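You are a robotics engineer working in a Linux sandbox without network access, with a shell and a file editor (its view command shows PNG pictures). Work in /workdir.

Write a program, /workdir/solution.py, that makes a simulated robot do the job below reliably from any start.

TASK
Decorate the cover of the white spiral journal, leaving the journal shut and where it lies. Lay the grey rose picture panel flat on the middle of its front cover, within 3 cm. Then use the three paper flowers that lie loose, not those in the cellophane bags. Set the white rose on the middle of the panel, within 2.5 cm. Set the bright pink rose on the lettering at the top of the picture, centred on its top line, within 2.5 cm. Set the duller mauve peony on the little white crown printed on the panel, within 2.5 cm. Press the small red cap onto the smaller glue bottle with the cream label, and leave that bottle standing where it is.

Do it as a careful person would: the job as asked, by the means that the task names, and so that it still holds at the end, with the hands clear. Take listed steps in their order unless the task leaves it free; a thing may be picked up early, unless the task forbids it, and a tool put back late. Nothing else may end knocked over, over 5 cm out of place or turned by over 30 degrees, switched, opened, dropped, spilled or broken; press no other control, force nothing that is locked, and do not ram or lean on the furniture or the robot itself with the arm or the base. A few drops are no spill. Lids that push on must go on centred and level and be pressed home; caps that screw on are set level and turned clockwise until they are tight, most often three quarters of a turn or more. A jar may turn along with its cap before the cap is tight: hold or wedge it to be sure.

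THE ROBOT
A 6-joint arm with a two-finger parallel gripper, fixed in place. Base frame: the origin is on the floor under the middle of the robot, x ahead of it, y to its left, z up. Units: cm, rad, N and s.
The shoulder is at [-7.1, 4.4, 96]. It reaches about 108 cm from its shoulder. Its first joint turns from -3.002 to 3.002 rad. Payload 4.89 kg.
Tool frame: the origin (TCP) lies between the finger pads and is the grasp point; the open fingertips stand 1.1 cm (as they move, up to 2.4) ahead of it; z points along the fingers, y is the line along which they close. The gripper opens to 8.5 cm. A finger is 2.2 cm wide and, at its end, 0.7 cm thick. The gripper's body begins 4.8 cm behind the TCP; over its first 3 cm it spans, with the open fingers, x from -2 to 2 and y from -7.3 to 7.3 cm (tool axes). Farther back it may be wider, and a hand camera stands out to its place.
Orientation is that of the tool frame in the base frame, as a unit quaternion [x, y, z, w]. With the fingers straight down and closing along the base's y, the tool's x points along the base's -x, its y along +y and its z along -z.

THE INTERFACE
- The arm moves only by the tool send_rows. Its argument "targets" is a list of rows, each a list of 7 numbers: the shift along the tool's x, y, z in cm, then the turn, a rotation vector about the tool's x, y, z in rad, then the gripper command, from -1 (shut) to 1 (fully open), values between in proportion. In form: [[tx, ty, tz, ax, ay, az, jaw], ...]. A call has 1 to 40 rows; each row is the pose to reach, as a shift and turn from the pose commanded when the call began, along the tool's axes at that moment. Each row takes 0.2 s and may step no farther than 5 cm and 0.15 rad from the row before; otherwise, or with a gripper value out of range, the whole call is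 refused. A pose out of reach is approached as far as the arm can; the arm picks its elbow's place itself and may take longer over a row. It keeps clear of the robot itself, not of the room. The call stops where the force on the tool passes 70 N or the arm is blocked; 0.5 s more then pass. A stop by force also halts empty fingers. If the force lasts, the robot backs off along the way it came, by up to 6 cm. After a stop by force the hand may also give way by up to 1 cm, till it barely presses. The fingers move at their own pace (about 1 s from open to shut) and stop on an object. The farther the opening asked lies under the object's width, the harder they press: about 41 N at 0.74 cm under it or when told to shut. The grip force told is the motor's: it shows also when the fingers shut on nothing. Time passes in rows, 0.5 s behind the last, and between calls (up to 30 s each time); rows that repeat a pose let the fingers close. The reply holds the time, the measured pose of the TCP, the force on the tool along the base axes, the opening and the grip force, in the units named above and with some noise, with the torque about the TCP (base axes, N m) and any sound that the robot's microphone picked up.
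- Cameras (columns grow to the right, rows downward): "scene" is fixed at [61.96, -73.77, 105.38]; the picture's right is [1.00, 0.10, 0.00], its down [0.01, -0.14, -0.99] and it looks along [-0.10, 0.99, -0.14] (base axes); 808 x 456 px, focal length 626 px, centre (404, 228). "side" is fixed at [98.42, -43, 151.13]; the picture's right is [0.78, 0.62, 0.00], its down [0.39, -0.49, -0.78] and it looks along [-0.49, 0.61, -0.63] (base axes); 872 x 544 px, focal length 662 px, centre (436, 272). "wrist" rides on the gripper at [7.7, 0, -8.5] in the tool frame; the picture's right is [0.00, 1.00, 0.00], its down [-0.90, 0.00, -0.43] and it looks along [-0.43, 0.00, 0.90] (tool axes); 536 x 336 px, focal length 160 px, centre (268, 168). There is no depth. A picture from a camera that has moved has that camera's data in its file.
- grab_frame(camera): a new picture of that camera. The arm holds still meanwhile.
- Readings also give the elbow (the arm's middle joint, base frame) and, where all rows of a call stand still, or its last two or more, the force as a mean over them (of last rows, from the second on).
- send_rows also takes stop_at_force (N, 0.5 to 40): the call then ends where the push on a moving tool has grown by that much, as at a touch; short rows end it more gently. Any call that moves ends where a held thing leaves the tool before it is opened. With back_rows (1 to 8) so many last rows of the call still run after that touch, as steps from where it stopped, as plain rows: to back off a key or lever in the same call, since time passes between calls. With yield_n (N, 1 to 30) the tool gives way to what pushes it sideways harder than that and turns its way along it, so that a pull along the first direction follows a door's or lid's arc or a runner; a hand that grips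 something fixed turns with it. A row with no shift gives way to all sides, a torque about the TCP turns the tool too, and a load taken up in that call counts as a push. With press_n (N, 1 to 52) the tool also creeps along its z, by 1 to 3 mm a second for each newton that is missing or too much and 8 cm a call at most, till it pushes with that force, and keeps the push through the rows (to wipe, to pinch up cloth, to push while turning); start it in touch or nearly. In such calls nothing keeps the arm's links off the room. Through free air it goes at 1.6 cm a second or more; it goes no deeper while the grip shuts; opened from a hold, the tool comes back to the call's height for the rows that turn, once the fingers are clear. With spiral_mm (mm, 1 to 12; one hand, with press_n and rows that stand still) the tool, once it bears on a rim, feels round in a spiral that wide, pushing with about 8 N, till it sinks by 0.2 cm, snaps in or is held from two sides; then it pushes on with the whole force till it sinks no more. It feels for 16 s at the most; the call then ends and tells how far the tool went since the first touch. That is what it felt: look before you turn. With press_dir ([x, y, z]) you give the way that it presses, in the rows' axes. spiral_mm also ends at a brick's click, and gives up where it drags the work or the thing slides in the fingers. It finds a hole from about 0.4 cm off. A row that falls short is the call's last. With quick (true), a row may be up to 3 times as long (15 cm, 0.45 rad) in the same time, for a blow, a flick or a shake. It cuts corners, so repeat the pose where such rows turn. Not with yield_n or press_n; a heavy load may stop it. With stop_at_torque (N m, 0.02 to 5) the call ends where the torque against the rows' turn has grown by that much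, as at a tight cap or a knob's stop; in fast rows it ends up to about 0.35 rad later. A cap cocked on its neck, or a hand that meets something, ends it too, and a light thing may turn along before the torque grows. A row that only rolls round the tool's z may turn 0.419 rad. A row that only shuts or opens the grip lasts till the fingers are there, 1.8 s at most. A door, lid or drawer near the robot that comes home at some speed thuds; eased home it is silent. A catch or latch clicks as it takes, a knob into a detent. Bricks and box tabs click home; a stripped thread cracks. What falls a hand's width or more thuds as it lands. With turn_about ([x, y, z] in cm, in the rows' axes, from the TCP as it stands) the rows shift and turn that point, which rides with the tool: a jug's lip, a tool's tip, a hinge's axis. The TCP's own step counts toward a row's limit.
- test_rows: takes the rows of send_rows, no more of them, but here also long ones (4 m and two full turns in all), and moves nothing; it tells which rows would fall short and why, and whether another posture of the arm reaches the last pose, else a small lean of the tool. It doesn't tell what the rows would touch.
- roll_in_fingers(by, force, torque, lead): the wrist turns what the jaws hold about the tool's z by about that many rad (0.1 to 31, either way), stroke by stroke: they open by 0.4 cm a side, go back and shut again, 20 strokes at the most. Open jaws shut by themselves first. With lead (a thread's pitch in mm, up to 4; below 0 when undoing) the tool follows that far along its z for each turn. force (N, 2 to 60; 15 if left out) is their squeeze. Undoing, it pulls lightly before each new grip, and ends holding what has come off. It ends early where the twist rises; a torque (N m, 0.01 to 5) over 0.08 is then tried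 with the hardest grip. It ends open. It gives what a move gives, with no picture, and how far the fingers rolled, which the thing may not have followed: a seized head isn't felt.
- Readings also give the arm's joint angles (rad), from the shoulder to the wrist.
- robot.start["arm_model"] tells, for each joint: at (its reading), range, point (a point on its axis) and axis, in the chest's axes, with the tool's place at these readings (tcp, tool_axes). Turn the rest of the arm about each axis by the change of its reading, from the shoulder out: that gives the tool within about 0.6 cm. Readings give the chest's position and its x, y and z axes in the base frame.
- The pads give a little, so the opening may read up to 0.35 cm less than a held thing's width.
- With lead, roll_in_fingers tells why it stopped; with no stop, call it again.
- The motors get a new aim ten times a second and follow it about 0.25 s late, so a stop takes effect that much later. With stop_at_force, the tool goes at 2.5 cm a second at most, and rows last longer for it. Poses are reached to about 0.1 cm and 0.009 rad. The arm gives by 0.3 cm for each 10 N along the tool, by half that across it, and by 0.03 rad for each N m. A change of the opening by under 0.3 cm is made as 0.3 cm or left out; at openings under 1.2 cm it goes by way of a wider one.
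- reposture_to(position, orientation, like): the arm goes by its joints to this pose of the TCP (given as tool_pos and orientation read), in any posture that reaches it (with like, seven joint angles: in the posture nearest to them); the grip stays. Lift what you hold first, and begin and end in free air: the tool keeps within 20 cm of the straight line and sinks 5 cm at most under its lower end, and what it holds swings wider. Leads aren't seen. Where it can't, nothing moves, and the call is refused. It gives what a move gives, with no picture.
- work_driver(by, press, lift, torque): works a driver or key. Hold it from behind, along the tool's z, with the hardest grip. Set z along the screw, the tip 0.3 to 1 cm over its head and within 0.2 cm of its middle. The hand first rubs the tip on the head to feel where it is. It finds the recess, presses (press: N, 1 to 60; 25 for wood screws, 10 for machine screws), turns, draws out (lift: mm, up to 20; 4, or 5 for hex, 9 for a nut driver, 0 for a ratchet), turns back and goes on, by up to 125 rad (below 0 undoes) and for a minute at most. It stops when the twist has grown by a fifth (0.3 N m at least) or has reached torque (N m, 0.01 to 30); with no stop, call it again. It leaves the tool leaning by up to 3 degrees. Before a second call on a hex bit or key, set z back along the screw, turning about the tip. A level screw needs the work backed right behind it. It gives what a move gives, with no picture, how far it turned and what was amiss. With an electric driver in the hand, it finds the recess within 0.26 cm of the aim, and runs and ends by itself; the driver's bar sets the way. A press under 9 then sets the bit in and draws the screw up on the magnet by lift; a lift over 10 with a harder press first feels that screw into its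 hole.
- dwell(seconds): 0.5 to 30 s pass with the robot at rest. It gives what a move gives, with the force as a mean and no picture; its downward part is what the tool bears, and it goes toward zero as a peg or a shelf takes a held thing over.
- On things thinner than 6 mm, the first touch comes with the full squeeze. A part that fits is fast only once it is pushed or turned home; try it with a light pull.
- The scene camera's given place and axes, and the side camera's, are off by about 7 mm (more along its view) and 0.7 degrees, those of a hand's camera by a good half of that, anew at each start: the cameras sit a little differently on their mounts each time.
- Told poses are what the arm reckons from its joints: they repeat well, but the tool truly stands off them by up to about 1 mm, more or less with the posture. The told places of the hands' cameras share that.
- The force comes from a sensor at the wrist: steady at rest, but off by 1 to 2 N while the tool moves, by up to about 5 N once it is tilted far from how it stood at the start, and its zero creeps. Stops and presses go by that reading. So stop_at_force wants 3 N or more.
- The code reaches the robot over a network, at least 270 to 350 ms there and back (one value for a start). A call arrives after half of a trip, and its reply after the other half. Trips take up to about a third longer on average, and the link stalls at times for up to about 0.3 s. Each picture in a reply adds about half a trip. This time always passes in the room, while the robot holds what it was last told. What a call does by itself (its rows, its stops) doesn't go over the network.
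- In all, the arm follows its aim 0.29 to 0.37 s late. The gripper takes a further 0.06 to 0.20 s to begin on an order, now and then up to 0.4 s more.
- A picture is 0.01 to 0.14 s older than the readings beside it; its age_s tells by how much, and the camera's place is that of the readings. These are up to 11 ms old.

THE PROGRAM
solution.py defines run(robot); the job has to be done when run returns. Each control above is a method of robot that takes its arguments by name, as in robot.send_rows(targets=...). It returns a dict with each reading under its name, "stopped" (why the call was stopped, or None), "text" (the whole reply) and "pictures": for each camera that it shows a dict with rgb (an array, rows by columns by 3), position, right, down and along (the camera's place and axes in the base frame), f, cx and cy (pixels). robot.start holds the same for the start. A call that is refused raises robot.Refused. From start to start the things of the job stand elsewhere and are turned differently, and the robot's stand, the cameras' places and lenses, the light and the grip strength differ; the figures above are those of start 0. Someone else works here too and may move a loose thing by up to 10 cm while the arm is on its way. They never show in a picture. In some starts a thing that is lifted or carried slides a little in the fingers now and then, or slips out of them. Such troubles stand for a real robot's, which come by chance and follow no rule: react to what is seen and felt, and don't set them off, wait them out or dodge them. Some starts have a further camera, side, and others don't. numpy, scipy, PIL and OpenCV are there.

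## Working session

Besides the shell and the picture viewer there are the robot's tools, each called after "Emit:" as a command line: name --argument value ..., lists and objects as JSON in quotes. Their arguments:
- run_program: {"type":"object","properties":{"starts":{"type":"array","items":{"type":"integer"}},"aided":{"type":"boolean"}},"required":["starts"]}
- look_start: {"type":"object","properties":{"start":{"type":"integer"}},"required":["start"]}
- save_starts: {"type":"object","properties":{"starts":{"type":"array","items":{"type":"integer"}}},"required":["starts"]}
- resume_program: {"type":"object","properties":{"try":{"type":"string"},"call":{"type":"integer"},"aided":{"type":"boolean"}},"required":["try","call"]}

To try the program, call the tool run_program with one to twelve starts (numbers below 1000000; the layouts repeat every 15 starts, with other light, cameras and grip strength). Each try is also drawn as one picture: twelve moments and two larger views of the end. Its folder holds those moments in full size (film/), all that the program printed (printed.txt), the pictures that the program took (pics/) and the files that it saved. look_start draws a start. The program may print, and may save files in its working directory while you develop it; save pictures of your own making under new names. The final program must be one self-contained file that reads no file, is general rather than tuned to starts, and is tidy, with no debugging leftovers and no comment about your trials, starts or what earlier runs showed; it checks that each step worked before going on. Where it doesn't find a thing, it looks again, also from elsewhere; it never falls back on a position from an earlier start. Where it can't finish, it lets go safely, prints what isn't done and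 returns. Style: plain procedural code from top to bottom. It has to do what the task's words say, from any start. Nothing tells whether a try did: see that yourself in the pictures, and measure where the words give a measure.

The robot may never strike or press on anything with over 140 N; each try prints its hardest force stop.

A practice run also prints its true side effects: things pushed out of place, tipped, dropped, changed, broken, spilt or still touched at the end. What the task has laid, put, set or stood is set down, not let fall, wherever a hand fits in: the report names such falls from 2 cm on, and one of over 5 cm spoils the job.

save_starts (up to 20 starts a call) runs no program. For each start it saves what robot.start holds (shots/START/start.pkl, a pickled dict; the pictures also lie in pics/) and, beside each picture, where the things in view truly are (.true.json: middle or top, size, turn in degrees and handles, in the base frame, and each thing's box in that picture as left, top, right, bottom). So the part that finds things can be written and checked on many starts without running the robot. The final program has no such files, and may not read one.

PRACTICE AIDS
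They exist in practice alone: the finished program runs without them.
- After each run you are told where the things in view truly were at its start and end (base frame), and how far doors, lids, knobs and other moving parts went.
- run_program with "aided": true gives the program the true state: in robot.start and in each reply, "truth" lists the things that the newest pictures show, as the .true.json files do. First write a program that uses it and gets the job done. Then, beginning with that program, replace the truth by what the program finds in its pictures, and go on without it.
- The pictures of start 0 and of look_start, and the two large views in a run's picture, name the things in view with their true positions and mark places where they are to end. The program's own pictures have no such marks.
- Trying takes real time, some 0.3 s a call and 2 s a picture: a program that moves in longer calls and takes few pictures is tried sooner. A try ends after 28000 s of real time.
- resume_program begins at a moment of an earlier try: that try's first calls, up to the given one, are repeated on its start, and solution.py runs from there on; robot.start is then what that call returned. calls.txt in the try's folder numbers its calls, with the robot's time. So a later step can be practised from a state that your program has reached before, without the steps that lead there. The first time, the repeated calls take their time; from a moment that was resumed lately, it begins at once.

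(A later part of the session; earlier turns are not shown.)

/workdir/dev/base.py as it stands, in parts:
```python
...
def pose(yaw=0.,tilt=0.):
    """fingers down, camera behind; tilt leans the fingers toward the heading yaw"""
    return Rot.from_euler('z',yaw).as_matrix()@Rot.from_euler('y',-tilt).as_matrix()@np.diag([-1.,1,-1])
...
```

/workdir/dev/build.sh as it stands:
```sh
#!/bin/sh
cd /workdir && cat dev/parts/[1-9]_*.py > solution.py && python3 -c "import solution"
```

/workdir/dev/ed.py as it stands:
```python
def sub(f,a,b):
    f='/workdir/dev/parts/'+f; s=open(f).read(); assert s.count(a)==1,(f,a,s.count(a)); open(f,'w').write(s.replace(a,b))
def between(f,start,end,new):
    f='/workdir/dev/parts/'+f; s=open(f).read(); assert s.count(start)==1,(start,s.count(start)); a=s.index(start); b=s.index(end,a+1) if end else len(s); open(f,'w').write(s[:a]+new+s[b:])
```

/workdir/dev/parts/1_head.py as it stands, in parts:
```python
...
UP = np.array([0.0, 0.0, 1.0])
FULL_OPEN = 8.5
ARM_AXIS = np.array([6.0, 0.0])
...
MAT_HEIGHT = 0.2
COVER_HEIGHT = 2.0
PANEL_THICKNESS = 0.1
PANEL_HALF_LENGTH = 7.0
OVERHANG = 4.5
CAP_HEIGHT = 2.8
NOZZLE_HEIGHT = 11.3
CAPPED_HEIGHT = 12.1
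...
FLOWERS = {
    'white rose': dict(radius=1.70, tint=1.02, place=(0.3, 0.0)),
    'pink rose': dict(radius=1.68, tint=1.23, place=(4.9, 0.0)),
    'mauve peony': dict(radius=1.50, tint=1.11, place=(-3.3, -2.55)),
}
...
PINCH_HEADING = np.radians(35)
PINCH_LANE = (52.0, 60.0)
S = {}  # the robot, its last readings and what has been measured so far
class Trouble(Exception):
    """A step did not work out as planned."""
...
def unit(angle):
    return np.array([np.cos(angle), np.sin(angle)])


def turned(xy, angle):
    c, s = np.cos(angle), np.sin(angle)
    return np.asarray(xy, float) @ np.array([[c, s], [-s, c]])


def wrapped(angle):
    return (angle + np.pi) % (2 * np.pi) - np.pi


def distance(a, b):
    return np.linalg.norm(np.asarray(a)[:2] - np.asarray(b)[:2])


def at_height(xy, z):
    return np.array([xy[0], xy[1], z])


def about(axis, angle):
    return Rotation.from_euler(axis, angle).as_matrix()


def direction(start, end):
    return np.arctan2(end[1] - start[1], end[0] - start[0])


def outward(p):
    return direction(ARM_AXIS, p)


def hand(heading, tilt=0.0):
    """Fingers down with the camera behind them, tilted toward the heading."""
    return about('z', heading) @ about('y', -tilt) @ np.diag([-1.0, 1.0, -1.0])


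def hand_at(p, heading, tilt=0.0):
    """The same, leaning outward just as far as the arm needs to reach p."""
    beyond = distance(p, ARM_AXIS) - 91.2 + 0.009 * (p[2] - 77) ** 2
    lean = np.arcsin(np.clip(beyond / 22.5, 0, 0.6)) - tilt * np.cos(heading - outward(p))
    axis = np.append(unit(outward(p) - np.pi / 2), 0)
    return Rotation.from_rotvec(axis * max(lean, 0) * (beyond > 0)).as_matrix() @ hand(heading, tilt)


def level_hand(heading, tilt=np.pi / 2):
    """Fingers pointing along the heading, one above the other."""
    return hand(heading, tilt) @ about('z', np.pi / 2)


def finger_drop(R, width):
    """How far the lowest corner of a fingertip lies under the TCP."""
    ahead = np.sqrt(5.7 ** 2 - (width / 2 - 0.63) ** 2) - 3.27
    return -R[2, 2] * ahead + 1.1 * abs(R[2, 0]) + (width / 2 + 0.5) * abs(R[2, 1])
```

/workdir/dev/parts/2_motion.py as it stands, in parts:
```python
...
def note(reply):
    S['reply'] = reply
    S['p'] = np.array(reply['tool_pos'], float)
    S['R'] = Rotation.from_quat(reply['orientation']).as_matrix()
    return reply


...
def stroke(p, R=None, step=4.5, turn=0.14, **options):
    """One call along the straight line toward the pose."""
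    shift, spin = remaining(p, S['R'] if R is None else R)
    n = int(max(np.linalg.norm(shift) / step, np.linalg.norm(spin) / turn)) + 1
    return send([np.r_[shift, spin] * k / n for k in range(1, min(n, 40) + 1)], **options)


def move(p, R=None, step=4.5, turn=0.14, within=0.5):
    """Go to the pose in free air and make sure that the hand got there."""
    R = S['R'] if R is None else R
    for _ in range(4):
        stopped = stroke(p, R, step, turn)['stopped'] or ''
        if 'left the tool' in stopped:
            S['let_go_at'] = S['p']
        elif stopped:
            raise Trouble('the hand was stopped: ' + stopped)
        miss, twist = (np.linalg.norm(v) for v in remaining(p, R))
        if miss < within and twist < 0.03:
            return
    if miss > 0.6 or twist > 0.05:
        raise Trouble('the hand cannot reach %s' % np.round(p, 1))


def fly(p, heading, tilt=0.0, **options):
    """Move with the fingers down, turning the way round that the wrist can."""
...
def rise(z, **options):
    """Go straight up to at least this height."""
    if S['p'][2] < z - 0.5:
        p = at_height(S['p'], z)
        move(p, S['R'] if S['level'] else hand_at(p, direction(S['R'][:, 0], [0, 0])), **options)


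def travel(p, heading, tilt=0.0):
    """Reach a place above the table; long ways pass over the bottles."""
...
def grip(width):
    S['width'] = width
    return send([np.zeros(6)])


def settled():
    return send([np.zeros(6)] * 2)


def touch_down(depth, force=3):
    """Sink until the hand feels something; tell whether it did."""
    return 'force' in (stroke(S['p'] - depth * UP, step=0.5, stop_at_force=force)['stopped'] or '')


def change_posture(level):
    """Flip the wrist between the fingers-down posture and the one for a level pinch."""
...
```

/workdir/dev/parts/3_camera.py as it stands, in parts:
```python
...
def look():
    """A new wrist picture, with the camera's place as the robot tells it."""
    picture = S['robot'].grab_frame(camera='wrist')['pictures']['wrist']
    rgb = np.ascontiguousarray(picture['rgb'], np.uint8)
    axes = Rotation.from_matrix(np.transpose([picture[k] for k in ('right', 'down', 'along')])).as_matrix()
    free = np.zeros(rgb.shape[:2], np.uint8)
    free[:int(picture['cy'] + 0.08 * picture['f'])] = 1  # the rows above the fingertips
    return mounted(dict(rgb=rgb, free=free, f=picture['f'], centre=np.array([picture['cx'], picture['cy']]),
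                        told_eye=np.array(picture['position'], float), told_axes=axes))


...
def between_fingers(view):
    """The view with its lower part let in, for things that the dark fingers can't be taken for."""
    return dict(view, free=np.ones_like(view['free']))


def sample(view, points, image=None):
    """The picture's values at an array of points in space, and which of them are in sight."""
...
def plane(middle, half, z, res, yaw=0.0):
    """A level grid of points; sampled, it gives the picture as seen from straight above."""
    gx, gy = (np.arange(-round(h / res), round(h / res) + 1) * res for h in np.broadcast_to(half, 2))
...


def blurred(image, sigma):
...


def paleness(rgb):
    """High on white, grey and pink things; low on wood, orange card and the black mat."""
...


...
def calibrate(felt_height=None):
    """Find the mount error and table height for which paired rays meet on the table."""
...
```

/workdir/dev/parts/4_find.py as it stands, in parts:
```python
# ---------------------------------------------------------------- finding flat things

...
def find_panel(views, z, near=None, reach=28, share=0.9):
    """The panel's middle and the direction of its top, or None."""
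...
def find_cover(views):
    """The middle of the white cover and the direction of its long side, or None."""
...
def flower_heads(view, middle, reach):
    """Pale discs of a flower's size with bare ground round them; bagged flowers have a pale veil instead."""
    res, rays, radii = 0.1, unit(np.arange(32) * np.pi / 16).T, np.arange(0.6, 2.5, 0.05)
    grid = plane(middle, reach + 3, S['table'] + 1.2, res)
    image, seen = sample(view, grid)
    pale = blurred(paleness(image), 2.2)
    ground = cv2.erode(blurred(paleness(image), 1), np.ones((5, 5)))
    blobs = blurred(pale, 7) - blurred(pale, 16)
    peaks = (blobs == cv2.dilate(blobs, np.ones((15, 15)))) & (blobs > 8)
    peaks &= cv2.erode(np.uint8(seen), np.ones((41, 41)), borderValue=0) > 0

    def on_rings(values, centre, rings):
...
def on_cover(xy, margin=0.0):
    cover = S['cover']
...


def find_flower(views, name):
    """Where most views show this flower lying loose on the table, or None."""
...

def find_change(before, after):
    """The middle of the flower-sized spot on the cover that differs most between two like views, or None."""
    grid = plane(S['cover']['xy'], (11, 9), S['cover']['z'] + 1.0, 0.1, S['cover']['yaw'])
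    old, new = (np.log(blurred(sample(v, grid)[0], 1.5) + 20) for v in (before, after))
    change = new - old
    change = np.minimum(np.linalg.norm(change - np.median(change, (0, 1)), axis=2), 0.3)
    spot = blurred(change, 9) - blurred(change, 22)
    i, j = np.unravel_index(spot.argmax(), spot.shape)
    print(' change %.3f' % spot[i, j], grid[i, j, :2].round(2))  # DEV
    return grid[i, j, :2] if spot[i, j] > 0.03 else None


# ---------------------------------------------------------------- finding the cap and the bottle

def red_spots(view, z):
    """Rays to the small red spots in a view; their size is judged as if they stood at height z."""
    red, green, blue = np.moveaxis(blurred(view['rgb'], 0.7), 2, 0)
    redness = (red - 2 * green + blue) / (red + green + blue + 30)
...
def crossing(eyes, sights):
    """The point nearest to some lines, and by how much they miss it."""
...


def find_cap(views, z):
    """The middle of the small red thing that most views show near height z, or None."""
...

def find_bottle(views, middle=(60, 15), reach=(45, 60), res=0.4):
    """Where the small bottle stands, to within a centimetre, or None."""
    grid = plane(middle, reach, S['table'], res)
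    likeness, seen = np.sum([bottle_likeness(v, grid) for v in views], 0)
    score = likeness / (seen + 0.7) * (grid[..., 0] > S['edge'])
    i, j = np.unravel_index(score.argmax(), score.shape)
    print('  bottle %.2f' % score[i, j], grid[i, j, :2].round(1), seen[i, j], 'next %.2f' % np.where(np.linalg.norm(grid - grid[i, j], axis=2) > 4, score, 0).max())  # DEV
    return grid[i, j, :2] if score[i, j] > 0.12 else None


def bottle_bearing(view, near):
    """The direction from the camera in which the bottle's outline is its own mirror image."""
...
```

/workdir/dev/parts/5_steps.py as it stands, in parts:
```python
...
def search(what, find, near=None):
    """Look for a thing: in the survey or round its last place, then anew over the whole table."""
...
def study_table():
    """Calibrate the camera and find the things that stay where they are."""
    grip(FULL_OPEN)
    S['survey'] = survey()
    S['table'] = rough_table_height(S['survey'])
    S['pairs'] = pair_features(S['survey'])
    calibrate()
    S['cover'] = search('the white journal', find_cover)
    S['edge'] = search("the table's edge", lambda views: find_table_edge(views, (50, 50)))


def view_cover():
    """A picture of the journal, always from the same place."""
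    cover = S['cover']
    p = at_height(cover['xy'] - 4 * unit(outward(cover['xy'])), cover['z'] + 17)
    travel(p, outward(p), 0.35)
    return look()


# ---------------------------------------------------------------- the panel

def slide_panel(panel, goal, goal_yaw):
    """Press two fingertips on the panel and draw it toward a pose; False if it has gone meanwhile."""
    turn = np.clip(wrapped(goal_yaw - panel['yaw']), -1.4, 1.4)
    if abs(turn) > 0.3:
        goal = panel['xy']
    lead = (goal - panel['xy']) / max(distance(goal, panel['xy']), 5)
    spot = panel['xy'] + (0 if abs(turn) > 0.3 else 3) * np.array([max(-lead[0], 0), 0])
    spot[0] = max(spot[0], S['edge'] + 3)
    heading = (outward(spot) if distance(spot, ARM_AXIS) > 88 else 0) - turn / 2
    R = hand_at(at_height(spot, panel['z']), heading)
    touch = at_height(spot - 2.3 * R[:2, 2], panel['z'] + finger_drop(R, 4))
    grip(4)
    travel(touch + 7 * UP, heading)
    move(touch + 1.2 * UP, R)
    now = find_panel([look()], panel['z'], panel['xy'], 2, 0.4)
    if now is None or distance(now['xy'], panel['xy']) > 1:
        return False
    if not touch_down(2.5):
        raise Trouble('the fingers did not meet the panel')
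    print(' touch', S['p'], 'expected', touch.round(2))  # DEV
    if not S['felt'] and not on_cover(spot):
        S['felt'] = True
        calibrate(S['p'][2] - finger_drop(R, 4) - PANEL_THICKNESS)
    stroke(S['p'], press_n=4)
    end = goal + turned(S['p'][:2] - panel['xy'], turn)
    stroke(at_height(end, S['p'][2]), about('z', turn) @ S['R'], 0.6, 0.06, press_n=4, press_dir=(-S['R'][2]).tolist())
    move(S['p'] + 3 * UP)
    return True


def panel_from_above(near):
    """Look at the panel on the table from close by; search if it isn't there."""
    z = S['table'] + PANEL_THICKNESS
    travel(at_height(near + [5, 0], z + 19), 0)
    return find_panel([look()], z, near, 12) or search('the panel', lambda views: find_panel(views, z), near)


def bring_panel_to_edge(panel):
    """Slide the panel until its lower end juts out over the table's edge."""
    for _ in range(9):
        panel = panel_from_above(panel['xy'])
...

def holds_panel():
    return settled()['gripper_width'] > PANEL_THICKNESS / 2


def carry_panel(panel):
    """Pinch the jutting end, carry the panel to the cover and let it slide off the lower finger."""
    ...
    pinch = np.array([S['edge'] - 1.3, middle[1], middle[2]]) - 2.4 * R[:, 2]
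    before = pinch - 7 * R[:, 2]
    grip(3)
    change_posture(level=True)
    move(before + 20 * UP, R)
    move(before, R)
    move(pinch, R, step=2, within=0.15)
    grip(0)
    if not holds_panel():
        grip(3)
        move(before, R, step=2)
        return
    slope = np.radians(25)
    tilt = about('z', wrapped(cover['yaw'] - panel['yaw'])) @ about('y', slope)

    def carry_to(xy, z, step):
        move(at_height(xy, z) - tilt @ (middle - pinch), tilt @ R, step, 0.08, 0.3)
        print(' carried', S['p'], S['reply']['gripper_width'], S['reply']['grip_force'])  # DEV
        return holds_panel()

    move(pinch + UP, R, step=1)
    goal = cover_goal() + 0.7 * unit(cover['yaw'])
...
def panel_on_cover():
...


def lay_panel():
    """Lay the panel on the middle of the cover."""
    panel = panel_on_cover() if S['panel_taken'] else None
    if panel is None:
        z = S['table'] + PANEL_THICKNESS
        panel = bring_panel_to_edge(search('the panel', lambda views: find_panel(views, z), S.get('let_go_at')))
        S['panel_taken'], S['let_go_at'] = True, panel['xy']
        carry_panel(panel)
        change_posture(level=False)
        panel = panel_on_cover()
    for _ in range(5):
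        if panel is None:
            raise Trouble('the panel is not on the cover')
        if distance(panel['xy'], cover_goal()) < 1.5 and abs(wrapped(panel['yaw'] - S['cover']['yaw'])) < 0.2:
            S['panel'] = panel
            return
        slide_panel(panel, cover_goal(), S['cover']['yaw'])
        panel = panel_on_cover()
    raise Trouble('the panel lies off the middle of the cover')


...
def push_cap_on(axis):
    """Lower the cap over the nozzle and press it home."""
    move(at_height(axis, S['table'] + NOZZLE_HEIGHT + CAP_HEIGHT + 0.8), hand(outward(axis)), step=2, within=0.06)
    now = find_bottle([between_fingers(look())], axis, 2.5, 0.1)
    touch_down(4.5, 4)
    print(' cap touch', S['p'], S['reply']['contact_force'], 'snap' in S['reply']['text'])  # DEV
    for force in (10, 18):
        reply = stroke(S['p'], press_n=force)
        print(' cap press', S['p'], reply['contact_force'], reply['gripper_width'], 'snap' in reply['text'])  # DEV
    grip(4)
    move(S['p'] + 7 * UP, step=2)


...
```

View /workdir/view/a.png

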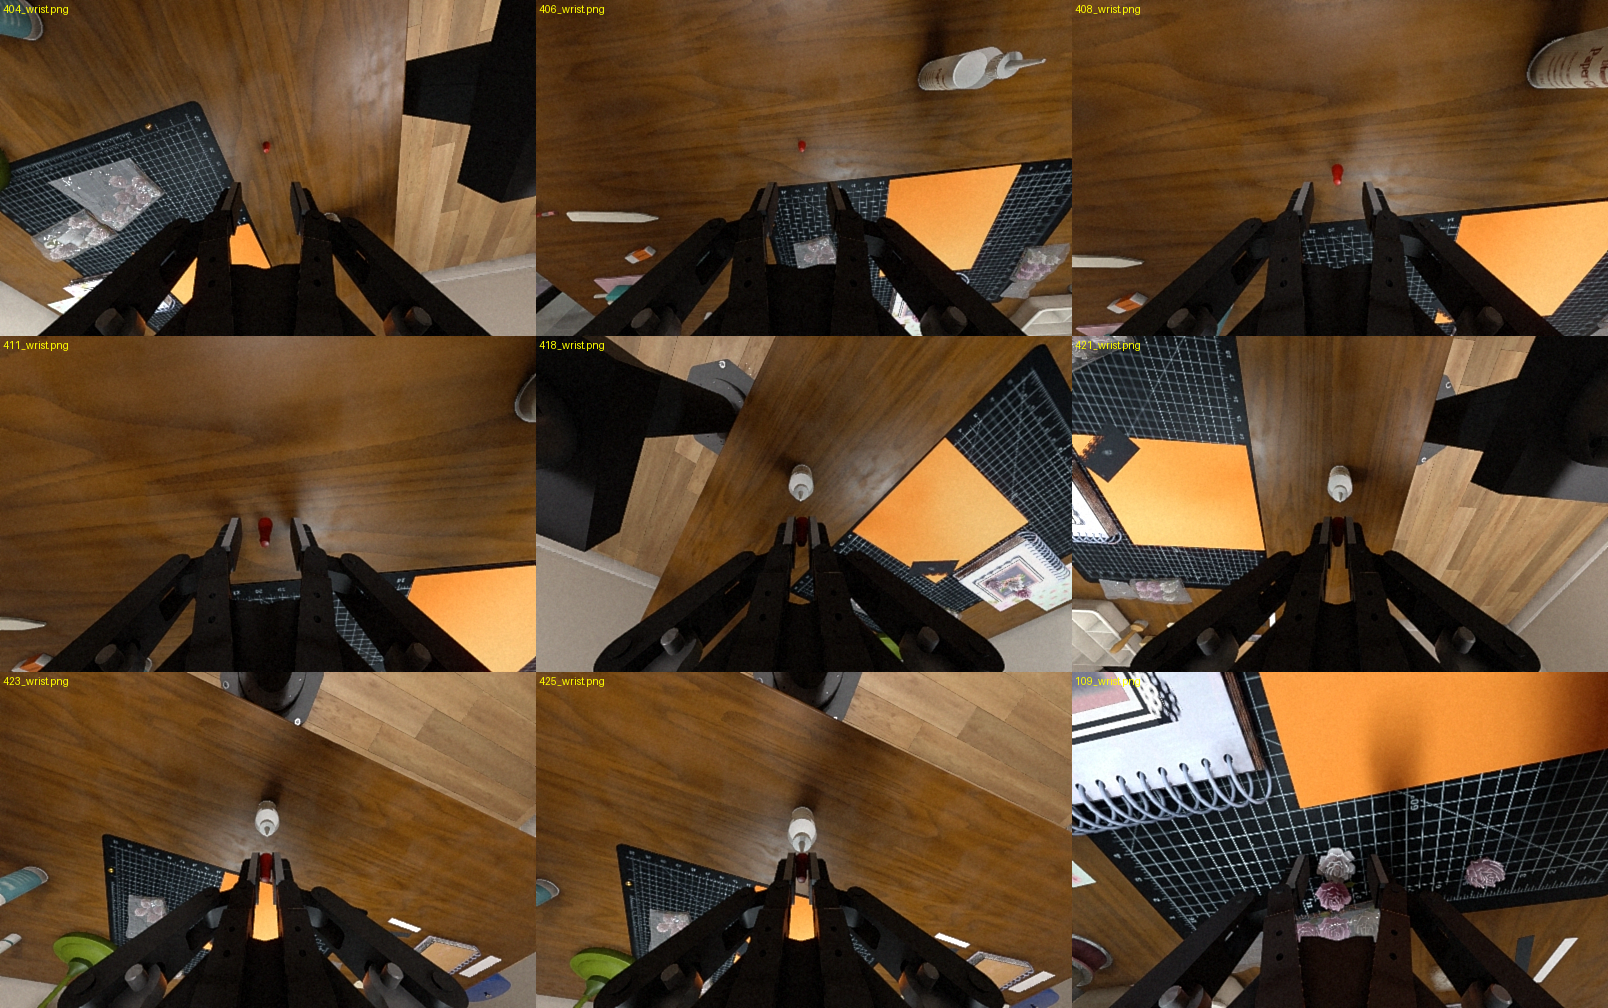

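```bash
cd /workdir/dev && sed -i -E '/# DEV$/ s/print\(/dev(/' parts/*.py && cat > parts/9_dev.py <<'E'


def dev(*a):  # DEV
    with open('dev.txt', 'a') as f: print('%5.0f' % S['reply']['t'], *a, file=f)  # DEV
E
python3 - <<'E'
from ed import *
sub('3_camera.py',"0.08 * picture['f']","0.05 * picture['f']")
sub('2_motion.py',"""            S['let_go_at'] = S['p']
""","""            S['lost_at'] = S['p'][:2]
            dev('LEFT THE TOOL', S['p'], S['reply']['gripper_width'], S['reply']['grip_force'])  # DEV
""")
sub('4_find.py',"grid = plane(middle, reach + 3, S['table'] + 1.2, res)","grid = plane(middle, reach + 3, S['table'] + 0.9, res)")
between('4_find.py','def find_change','# ------','''def find_change(before, after):
    """The middle of the flower-sized spot on the cover that differs most between two like views, or None."""
    grid = plane(S['cover']['xy'], (11, 8.5), S['cover']['z'] + 0.8, 0.1, S['cover']['yaw'])
    (old, seen), (new, _) = sample(before, grid), sample(after, grid)
    old, new = np.log(blurred(old, 2) + 20), np.log(blurred(new, 2) + 20)
    unclipped = seen & (np.maximum(old, new).max(2) < np.log(260))
    new -= np.median((new - old)[unclipped], 0)
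    slack = np.ones((3, 3))
    change = np.maximum(new - cv2.dilate(old, slack), 0) + np.maximum(cv2.erode(old, slack) - new, 0)
    change = np.clip(np.linalg.norm(change, axis=2) - 0.03, 0, 0.12) * seen / 0.12
    spot = ndimage.gaussian_filter(change, 11, mode='constant')
    i, j = np.unravel_index(spot.argmax(), spot.shape)
    dev(' change %.2f' % spot[i, j], grid[i, j, :2].round(2), 'next %.2f' % np.where(np.linalg.norm(grid - grid[i, j], axis=2) > 4, spot, 0).max())  # DEV
    return grid[i, j, :2] if spot[i, j] > 0.25 else None


''')
between('5_steps.py','def view_cover','# ------','''def view_cover():
    """A picture from straight above the journal, always from the same place."""
    cover = S['cover']
    heading = cover['yaw'] + min((-1.7, 1.7), key=lambda turn: abs(cover['yaw'] + turn - outward(cover['xy'])) * -1)
    p = at_height(cover['xy'] + 5.5 * unit(heading), cover['z'] + 16)
    grip(FULL_OPEN)
    travel(p, heading)
    move(p, hand_at(p, heading), within=0.1)
    return look()


''')
sub('5_steps.py',"""    heading = cover['yaw'] + min((-1.7, 1.7), key=lambda turn: abs(cover['yaw'] + turn - outward(cover['xy'])) * -1)
""","""    heading = cover['yaw'] - np.copysign(1.7, wrapped(outward(cover['xy']) - cover['yaw']))
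""")
sub('5_steps.py',"""    S['cover'] = search('the white journal', find_cover)
""","""    S['cover'] = search('the white journal', find_cover)
    S['cover'] = find_cover([view_cover()]) or S['cover']
""")
between('5_steps.py','def slide_panel','def holds_panel','''def slide_panel(panel, goal, goal_yaw):
    """Press two fingertips on the panel and draw it toward a pose. Tells where it should be now."""
    turn, on_table = np.clip(wrapped(goal_yaw - panel['yaw']), -1.4, 1.4), not on_cover(panel['xy'])
    spot = panel['xy'] + [3 * on_table, 0]
    if abs(turn) > 0.6:
        goal = spot = np.array([max(panel['xy'][0], S['edge'] + 4), panel['xy'][1]])
    heading = (outward(spot) if distance(spot, ARM_AXIS) > 85 else 0) - turn / 2
    R = hand_at(at_height(np.maximum(spot, goal), panel['z']), heading)
    touch = at_height(spot - 2.3 * R[:2, 2], panel['z'] + finger_drop(R, 4))
    grip(4)
    travel(touch + 7 * UP, heading)
    move(touch + 1.2 * UP, R)
    now = find_panel([look()], panel['z'], panel['xy'], 2, 0.35)
    if now is None or distance(now['xy'], panel['xy']) > 1:
        return panel['xy']
    if not touch_down(2.5):
        raise Trouble('the fingers did not meet the panel')
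    dev(' touch', S['p'], 'expected', touch.round(2))  # DEV
    if not S['height_felt']:
        S['height_felt'] = True
        calibrate(S['p'][2] - finger_drop(R, 4) - PANEL_THICKNESS)
        S['cover']['z'] = S['table'] + COVER_HEIGHT
    stroke(S['p'], press_n=4)
    end = goal + turned(S['p'][:2] - panel['xy'], turn)
    stroke(at_height(end, S['p'][2]), about('z', turn) @ S['R'], 0.6, 0.06, press_n=4, press_dir=(-S['R'][2]).tolist())
    move(S['p'] + 3 * UP)
    return goal


def panel_from_above(near):
    """Look at the panel on the table from close by; search if it isn't there."""
    z = S['table'] + PANEL_THICKNESS
    travel(at_height(near + [6, 0], z + 19), 0)
    return find_panel([look()], z, near, 12) or search('the panel', lambda views: find_panel(views, z), near)


def bring_panel_to_edge(near):
    """Slide the panel until its lower end juts out over the table's edge."""
    for _ in range(9):
        panel = panel_from_above(near)
        goal = np.array([S['edge'] + PANEL_HALF_LENGTH - OVERHANG, np.clip(panel['xy'][1], *PINCH_LANE)])
        miss = abs(goal - panel['xy'])
        if miss[0] < 0.6 and miss[1] < 1.5 and abs(panel['yaw']) < 0.1:
            return panel
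        near = slide_panel(panel, goal, 0)
    raise Trouble("the panel would not come to the table's edge")


''')
sub('5_steps.py',"""    grip(0)
    if not holds_panel():
        grip(3)
        move(before, R, step=2)
        return
""","""    grip(0)
    S['way_back'] = [(pinch + 8 * UP, R), (pinch, R), 3, (before, R)]
    if not holds_panel():
        return
""")
between('5_steps.py','def lay_panel','    for _ in range(5):','''def lay_panel():
    """Lay the panel on the middle of the cover."""
    panel = panel_on_cover() if 'panel' in S['last_seen'] else None
    if panel is None:
        z = S['table'] + PANEL_THICKNESS
        near = search('the panel', lambda views: find_panel(views, z), S['last_seen'].get('panel'))['xy']
        S['last_seen']['panel'] = near
        panel = bring_panel_to_edge(near)
        S['last_seen']['panel'] = panel['xy']
        carry_panel(panel)
        change_posture(level=False)
        panel = panel_on_cover()
''')
E
sed -n '/^def carry_panel/,/^def cover_goal/p' parts/5_steps.py | head -5
```

```text
def carry_panel(panel):
    """Pinch the jutting end, carry the panel to the cover and let it slide off the lower finger."""
    cover, R = S['cover'], level_hand(PINCH_HEADING)
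    middle = at_height(panel['xy'], S['table'] + 0.15)
    pinch = np.array([S['edge'] - 1.3, middle[1], middle[2]]) - 2.4 * R[:, 2]
```

```bash
cd /workdir/dev && python3 - <<'E'
from ed import *
sub('2_motion.py',"""        if 'left the tool' in stopped:
            S['lost_at'] = S['p'][:2]
            dev('LEFT THE TOOL', S['p'], S['reply']['gripper_width'], S['reply']['grip_force'])  # DEV
        elif stopped:
            raise Trouble('the hand was stopped: ' + stopped)
""","""        if stopped: dev('STOP', S['p'], S['reply']['gripper_width'], S['reply']['grip_force'], stopped)  # DEV
        if stopped and 'left the tool' not in stopped:
            raise Trouble('the hand was stopped: ' + stopped)
        if stopped and S['held']:
            check_hold()
""")
sub('2_motion.py',"""def touch_down(""",'''def holding():
    reply = settled()
    return reply['grip_force'] > 0.25 if S['width'] > 0 else reply['gripper_width'] > PANEL_THICKNESS / 2


def take(name, opening, retreat):
    """Remember where a thing was gripped, and how to get clear of it, so that it can be put back."""
    S['held'] = dict(name=name, p=S['p'], R=S['R'], opening=opening, retreat=retreat)
    S['taken'].add(name)
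    check_hold()


def check_hold():
    name = S['held']['name']
    S['last_seen'][name] = (S['p'] + 2.4 * S['R'][:, 2])[:2]
    ok = holding()  # DEV
    dev('   hold', name, S['p'], S['reply']['gripper_width'], S['reply']['grip_force'], truth(name))  # DEV
    if not holding():
        raise Trouble('the %s is not in the fingers' % name)


def release(opening):
    S['held'] = None
    grip(opening)


def touch_down(''')
between('5_steps.py','def holds_panel',None,'''def carry_panel(panel):
    """Pinch the jutting end, carry the panel to the cover and let it slide off the lower finger."""
    cover, R, slope = S['cover'], level_hand(PINCH_HEADING), np.radians(25)
    middle = at_height(panel['xy'], S['table'] + 0.15)
    pinch = np.array([S['edge'] - 1.3, middle[1], middle[2]]) - 2.4 * R[:, 2]
    retreat = -7 * R[:, 2]
    grip(3)
    change_posture(level=True)
    move(pinch + retreat + 20 * UP, R)
    move(pinch + retreat, R)
    move(pinch, R, step=2, within=0.15)
    grip(0)
    take('panel', 3, retreat)
    move(pinch + UP, R, step=1)
    tilt = about('z', wrapped(cover['yaw'] - panel['yaw'])) @ about('y', slope)
    goal, high = cover_goal() + 0.7 * unit(cover['yaw']), cover['z'] + 5.5
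    for xy, z, step in ((middle, S['table'] + 6, 2), ((goal[0] - 18, middle[1] - 2), high, 3), (goal, high, 3),
                        (goal, cover['z'] + 0.2 + PANEL_HALF_LENGTH * np.sin(slope), 1)):
        move(at_height(xy, z) - tilt @ (middle - pinch), tilt @ R, step, 0.08, 0.3)
        check_hold()
    for opening in range(1, 8):
        release(opening)
    touch_down(3)
    move(S['p'] + 0.3 * UP)
    move(S['p'] - 6 * at_height(unit(cover['yaw']), 0), step=0.5)
    change_posture(level=False)


def cover_goal():
    """The middle of the cover's face, which lies a little away from the spiral."""
    return S['cover']['xy'] + turned([0, -0.5], S['cover']['yaw'])


def panel_on_cover():
    S['cover_view'] = view_cover()
    return find_panel([S['cover_view']], S['cover']['z'] + PANEL_THICKNESS, S['cover']['xy'], 9, 0.6)


def lay_panel():
    """Lay the panel on the middle of the cover."""
    panel = panel_on_cover() if 'panel' in S['taken'] else None
    if panel is None:
        z = S['table'] + PANEL_THICKNESS
        near = search('the panel', lambda views: find_panel(views, z), S['last_seen'].get('panel'))['xy']
        S['last_seen']['panel'] = near
        carry_panel(bring_panel_to_edge(near))
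        panel = panel_on_cover()
    for _ in range(5):
        if panel is None:
            raise Trouble('the panel is not on the cover')
        if distance(panel['xy'], cover_goal()) < 1.5 and abs(wrapped(panel['yaw'] - S['cover']['yaw'])) < 0.2:
            S['panel'] = panel
            return
        slide_panel(panel, cover_goal(), S['cover']['yaw'])
        panel = panel_on_cover()
    raise Trouble('the panel lies off the middle of the cover')


# ---------------------------------------------------------------- the flowers

def head_near(view, xy, within):
    heads = [h for h in flower_heads(view, xy, within + 1) if distance(h['xy'], xy) < within]
    dev('   head', [(h['name'], h['xy'].round(2).tolist(), round(float(h['radius']), 2), round(float(h['tint']), 2), round(float(h['quality']), 2)) for h in heads])  # DEV
    return min(heads, key=lambda h: distance(h['xy'], xy), default=None)


def clutter_in_view(view, grid):
    """How much each point of the grid stands out from the bare ground round the flower in its middle."""
    pale, middle = blurred(paleness(sample(view, grid)[0]), 1), len(grid) // 2
    solid = cv2.morphologyEx(pale, cv2.MORPH_OPEN, np.ones((7, 7)))
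    bare = np.percentile(solid, 25) + 20
    head = np.median(pale[middle - 7:middle + 8, middle - 7:middle + 8])
    return np.clip((solid - bare) / max(0.6 * head - bare, 10), 0, 1)


def free_heading(xy, radius, clutter_at):
    """The heading at which the open fingers come down clear of the flower's neighbours."""
    clutter = blurred(clutter_at(plane(xy, 5, S['table'] + 0.7, 0.1)), 2)
    tips = plane([0, radius + 1.2], (1.4, 0.8), 0, 0.2)[..., :2].reshape(-1, 2)

    def cost(turn):
        cells = np.round(turned(np.vstack([tips, -tips]), outward(xy) + turn) / 0.1).astype(int) + 50
        return clutter[cells[:, 0], cells[:, 1]].mean() + 0.03 * abs(turn)

    return outward(xy) + min(np.radians(np.arange(-90, 91, 3)), key=cost)


def grip_flower(name, xy, floor, heading, still_there):
    """Lower the fingers round a flower and close them until the petals just push back."""
    radius = FLOWERS[name]['radius']
    R = hand_at(at_height(xy, floor + 7), heading)
    p = at_height(xy - 1.8 * R[:2, 2], floor + 0.2 + finger_drop(R, 1.6 * radius))
    move(p + 8 * UP, R)
    for height in (2.2, 0):
        move(p + height * UP, R, step=2, within=0.15)
        if not still_there():
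            raise Trouble('the %s is not between the fingers' % name)
    dev(' grasp', name, S['p'], round(np.degrees(heading)), S['reply']['contact_force'], truth(name))  # DEV
    for width in np.arange(2 * radius - 0.15, 1.1 * radius, -0.32):
        grip(width)
        if settled()['grip_force'] > 1.0:
            break
    take(name, 2 * radius + 0.8, 3 * UP)
    S['held'].update(foot=S['R'].T @ (at_height(xy, floor) - S['p']), upright=S['R'][2], heading=heading)


def pick_from_table(name):
    radius, floor = FLOWERS[name]['radius'], S['table'] + MAT_HEIGHT
    xy = S['last_seen'][name] = search('the ' + name, lambda views: find_flower(views, name), S['last_seen'].get(name))
    grip(2 * radius + 1.5)
    travel(at_height(xy + 4 * unit(outward(xy)), floor + 15), outward(xy))
    view = look()
    head = head_near(view, xy, 1.5)
    if head is None or head['name'] != name:
        raise Trouble('the %s is no longer where it was seen' % name)
    xy = head['xy']
    heading = free_heading(xy, radius, lambda grid: clutter_in_view(view, grid))
    grip_flower(name, xy, floor, heading, lambda: head_near(between_fingers(look()), xy, 1.0) is not None)


def pick_from_cover(name, xy):
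    """Take up a flower that came to lie on the wrong spot."""
    radius, floor = FLOWERS[name]['radius'], S['panel']['z']

    def neighbours(grid):
        near = [np.linalg.norm(grid[..., :2] - other, axis=2) < 1.9 for other in S['placed']]
        return np.any([np.zeros(grid.shape[:2]), *near], 0)

    heading = free_heading(xy, radius, neighbours)
    grip(2 * radius + 1.9)
    travel(at_height(xy, floor + 11), heading)
    grip_flower(name, xy, floor, heading, lambda: True)


def set_flower(name, goal):
    """Carry the flower low over the table and open the fingers just above the panel."""
    held, top = S['held'], S['panel']['z']
    play = 0.5 if distance(goal, ARM_AXIS) < 90 else 0
    heading = outward(goal) + np.clip(wrapped(held['heading'] - outward(goal)), -play, play)
    R = hand_at(at_height(goal, top + 5), heading)
    lean = np.linalg.norm((R @ held['upright'])[:2])
    p = at_height(goal, top + 0.35 + FLOWERS[name]['radius'] * lean) - R @ held['foot']
    p[2] = max(p[2], top + 0.3 + finger_drop(R, S['width']))
    for target, turn, step in ((at_height(S['p'], top + 5.2), S['R'], 2), (p + 2.4 * UP, R, 3), (p, R, 1)):
        move(target, turn, step, within=0.2)
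        look()  # DEV
        check_hold()
    release(held['opening'])
    move(S['p'] + 3 * UP, step=1.5)


def place_flower(name):
    """Set one flower on its place on the panel."""
    goal = S['panel']['xy'] + turned(FLOWERS[name]['place'], S['panel']['yaw'])
    spot = None
    for _ in range(3):
        if name in S['taken']:
            view = view_cover()
            spot = find_change(S['cover_view'], view)
            dev(' goal', goal.round(2), truth(name))  # DEV
            if spot is not None and distance(spot, goal) < 1.5:
                S['cover_view'] = view
                S['placed'].append(spot)
                return
        if spot is None:
            pick_from_table(name)
        else:
            pick_from_cover(name, spot)
        set_flower(name, goal)
    raise Trouble('the %s has not been seen on its place' % name)


# ---------------------------------------------------------------- the cap

def two_views(xy, height, heading):
    """Two pictures from above a place, the second one at this heading."""
    views = []
    for turn in (np.copysign(1.4, wrapped(outward(xy) - heading)), 0):
        travel(at_height(xy, S['table'] + height), heading + turn)
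        views.append(look())
    return views


def pick_cap(bottle):
    """Take the standing cap by its top, with the camera on the side away from the bottle."""
    z = S['table'] + 0.9
    xy = search('the red cap', lambda views: find_cap(views, z), S['last_seen'].get('cap'))[:2]
    S['last_seen']['cap'] = xy
    heading = direction(xy, bottle) if distance(xy, bottle) < 16 else outward(xy)
    heading = outward(xy) + np.clip(wrapped(heading - outward(xy)), -2.5, 2.5)
    grip(4)
    cap = find_cap(two_views(xy, 15.5, heading), z)
    dev(' cap at', cap, truth('cap'))  # DEV
    if cap is None or distance(cap, xy) > 2:
        raise Trouble('the cap is no longer where it was seen')
    for height in (3.5, 0):
        move(at_height(cap, S['table'] + CAP_HEIGHT + height), hand(heading), step=2, within=0.08)
        spots = red_spots(between_fingers(look()), z)
        dev('   spots', [(s['p'].round(2).tolist(), round(float(s['length']), 2)) for s in spots])  # DEV
        if not any(distance(s['p'], cap) < 0.7 for s in spots):
            raise Trouble('the cap is not between the fingers')
    grip(1.7)
    grip(0)
    take('cap', 4, 4 * UP)
    look()  # DEV


def measure_bottle(xy):
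    """The bottle's axis, from three pictures taken round it."""
    for _ in range(3):
        views = []
        for turn in (-1.3, 1.3, 0):
            fly(at_height(xy, S['table'] + NOZZLE_HEIGHT + 7.5), outward(xy) + turn, step=3)
            views.append(look())
        near = find_bottle(views, xy, 14, 0.2)
        if near is None:
            break
        if distance(near, xy) < 1.5:
            near, miss = crossing([v['eye'][:2] for v in views], [unit(bottle_bearing(v, near)) for v in views])
            dev(' bottle axis', near.round(2), round(miss, 3), truth('bottle'))  # DEV
            if miss < 0.15:
                return near
        xy = S['last_seen']['bottle'] = near
    raise Trouble('the bottle is no longer where it was seen')


def lower_cap(axis):
    """Lower the cap over the nozzle; tell whether it went on."""
    move(at_height(axis, S['table'] + NOZZLE_HEIGHT + CAP_HEIGHT + 1.5), hand(outward(axis)), step=2, within=0.06)
    check_hold()
    if find_bottle([between_fingers(look())], axis, 0.8, 0.1, 0.06) is None:
        return False
    touched = touch_down(S['p'][2] - S['table'] - CAPPED_HEIGHT + 1, 4)
    dev(' cap touch', S['p'], S['reply']['contact_force'], 'snap' in S['reply']['text'], truth('cap'))  # DEV
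    return touched and S['p'][2] < S['table'] + CAPPED_HEIGHT + 1.3


def press_until_snap(forces):
    for force in forces:
        reply = stroke(S['p'], press_n=force)  # DEV
        dev(' cap press', S['p'], reply['contact_force'], reply['gripper_width'], 'snap' in reply['text'])  # DEV
        if 'snap' in reply['text']:
            return True
    return False


def push_cap_on(bottle):
    """Put the held cap on the nozzle and press it home, if need be with the shut fingertips."""
    for _ in range(3):
        rise(S['table'] + NOZZLE_HEIGHT + 7.5, step=3)
        check_hold()
        bottle = S['last_seen']['bottle'] = measure_bottle(bottle)
        if lower_cap(bottle):
            break
    else:
        raise Trouble('the cap would not go over the nozzle')
    snapped = 'snap' in S['reply']['text']
    snapped |= press_until_snap([10] if snapped else [10, 18])
    release(3)
    move(S['p'] + 4 * UP, step=2)
    if not snapped:
        grip(0)
        touch_down(3, 4)
        press_until_snap([20, 32, 45])
        move(S['p'] + 2 * UP)
    return bottle


def cap_sits_on(bottle):
    z = S['table'] + CAPPED_HEIGHT - 1.8
    grip(FULL_OPEN)
    cap = find_cap(two_views(bottle, CAPPED_HEIGHT + 11, outward(bottle)), z)
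    dev(' capped', cap, truth('cap'), truth('bottle'))  # DEV
    return cap is not None and distance(cap, bottle) < 1 and abs(cap[2] - z) < 1.2


def cap_bottle():
    """Press the red cap onto the small bottle."""
    bottle = S['last_seen']['bottle'] = search('the small glue bottle', find_bottle, S['last_seen'].get('bottle'))
    if 'cap' in S['taken'] and cap_sits_on(bottle):
        return
    pick_cap(bottle)
    if not cap_sits_on(push_cap_on(bottle)):
        raise Trouble('the cap is not on the bottle')


# ---------------------------------------------------------------- the job

def let_go():
    """Put back what is still in the fingers and bring the hand into free air."""
    held, S['held'] = S['held'], None
    if held and holding():
        rise(S['table'] + (NOZZLE_HEIGHT + 7.5 if held['name'] == 'cap' else 9))
        move(at_height(held['p'], S['p'][2]), held['R'], step=3)
        move(held['p'] + 0.1 * UP, held['R'], step=1)
        S['last_seen'][held['name']] = held['p'][:2]
    if held:
        grip(held['opening'])
        move(S['p'] + held['retreat'], step=2)
    change_posture(level=False)


def attempt(step, *arguments):
    """Try a step a few times; tell whether it worked."""
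    for _ in range(5):
        try:
            let_go()
            step(*arguments)
            return True
        except (Trouble, S['robot'].Refused) as trouble:
            print('Trouble: %s' % trouble)
            dev('TROUBLE', trouble)  # DEV
    return False


def withdraw():
    rise(S['table'] + 25)


def run(robot):
    S.clear()
    S.update(robot=robot, width=FULL_OPEN, level=False, held=None, mount=np.zeros(6), height_felt=False,
             last_seen={}, taken=set(), placed=[])
    note(robot.start)
    done = {}
    if attempt(study_table):
        done['panel'] = attempt(lay_panel)
        for name in FLOWERS:
            done[name] = done['panel'] and attempt(place_flower, name)
        done['cap'] = attempt(cap_bottle)
        attempt(withdraw)
    missing = [name for name in ('panel', *FLOWERS, 'cap') if not done.get(name)]
    print('Not done: ' + ', '.join(missing) if missing else 'All done.')
''')
sub('4_find.py',"def find_bottle(views, middle=(60, 15), reach=(45, 60), res=0.4):","def find_bottle(views, middle=(60, 15), reach=(45, 60), res=0.4, least=0.12):")
sub('4_find.py',"if score[i, j] > 0.12 else None","if score[i, j] > least else None")
sub('1_head.py',"place=(-3.3, -2.55)","place=(-3.4, -2.65)")
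sub('5_steps.py',"""        reply = stroke(S['p'], press_n=force)  # DEV
""","""        reply = stroke(S['p'], press_n=force)
""")
sub('3_camera.py',"""    picture = S['robot'].grab_frame(camera='wrist')['pictures']['wrist']
""","""    picture = S['robot'].grab_frame(camera='wrist')['pictures']['wrist']
""")
E
cat >> parts/9_dev.py <<'E'


def truth(name):  # DEV
    if 'truth' not in S['robot'].start: return ''  # DEV
    key = {'panel': 'rose picture', 'white rose': 'full-blown white', 'pink rose': 'full-blown pink', 'mauve peony': 'paper peony', 'cap': 'red nozzle', 'bottle': 'paper glue'}[name]  # DEV
    for t in S['robot'].grab_frame(camera='wrist')['truth']:  # DEV
        if t['name'].startswith(key): return 'TRUE %s yaw %s tilt %s foot %s' % (t['centre'], t['yaw'], t['tilt'], t['foot_top_z'][0])  # DEV
E
./build.sh
```

```text
(no output)
```

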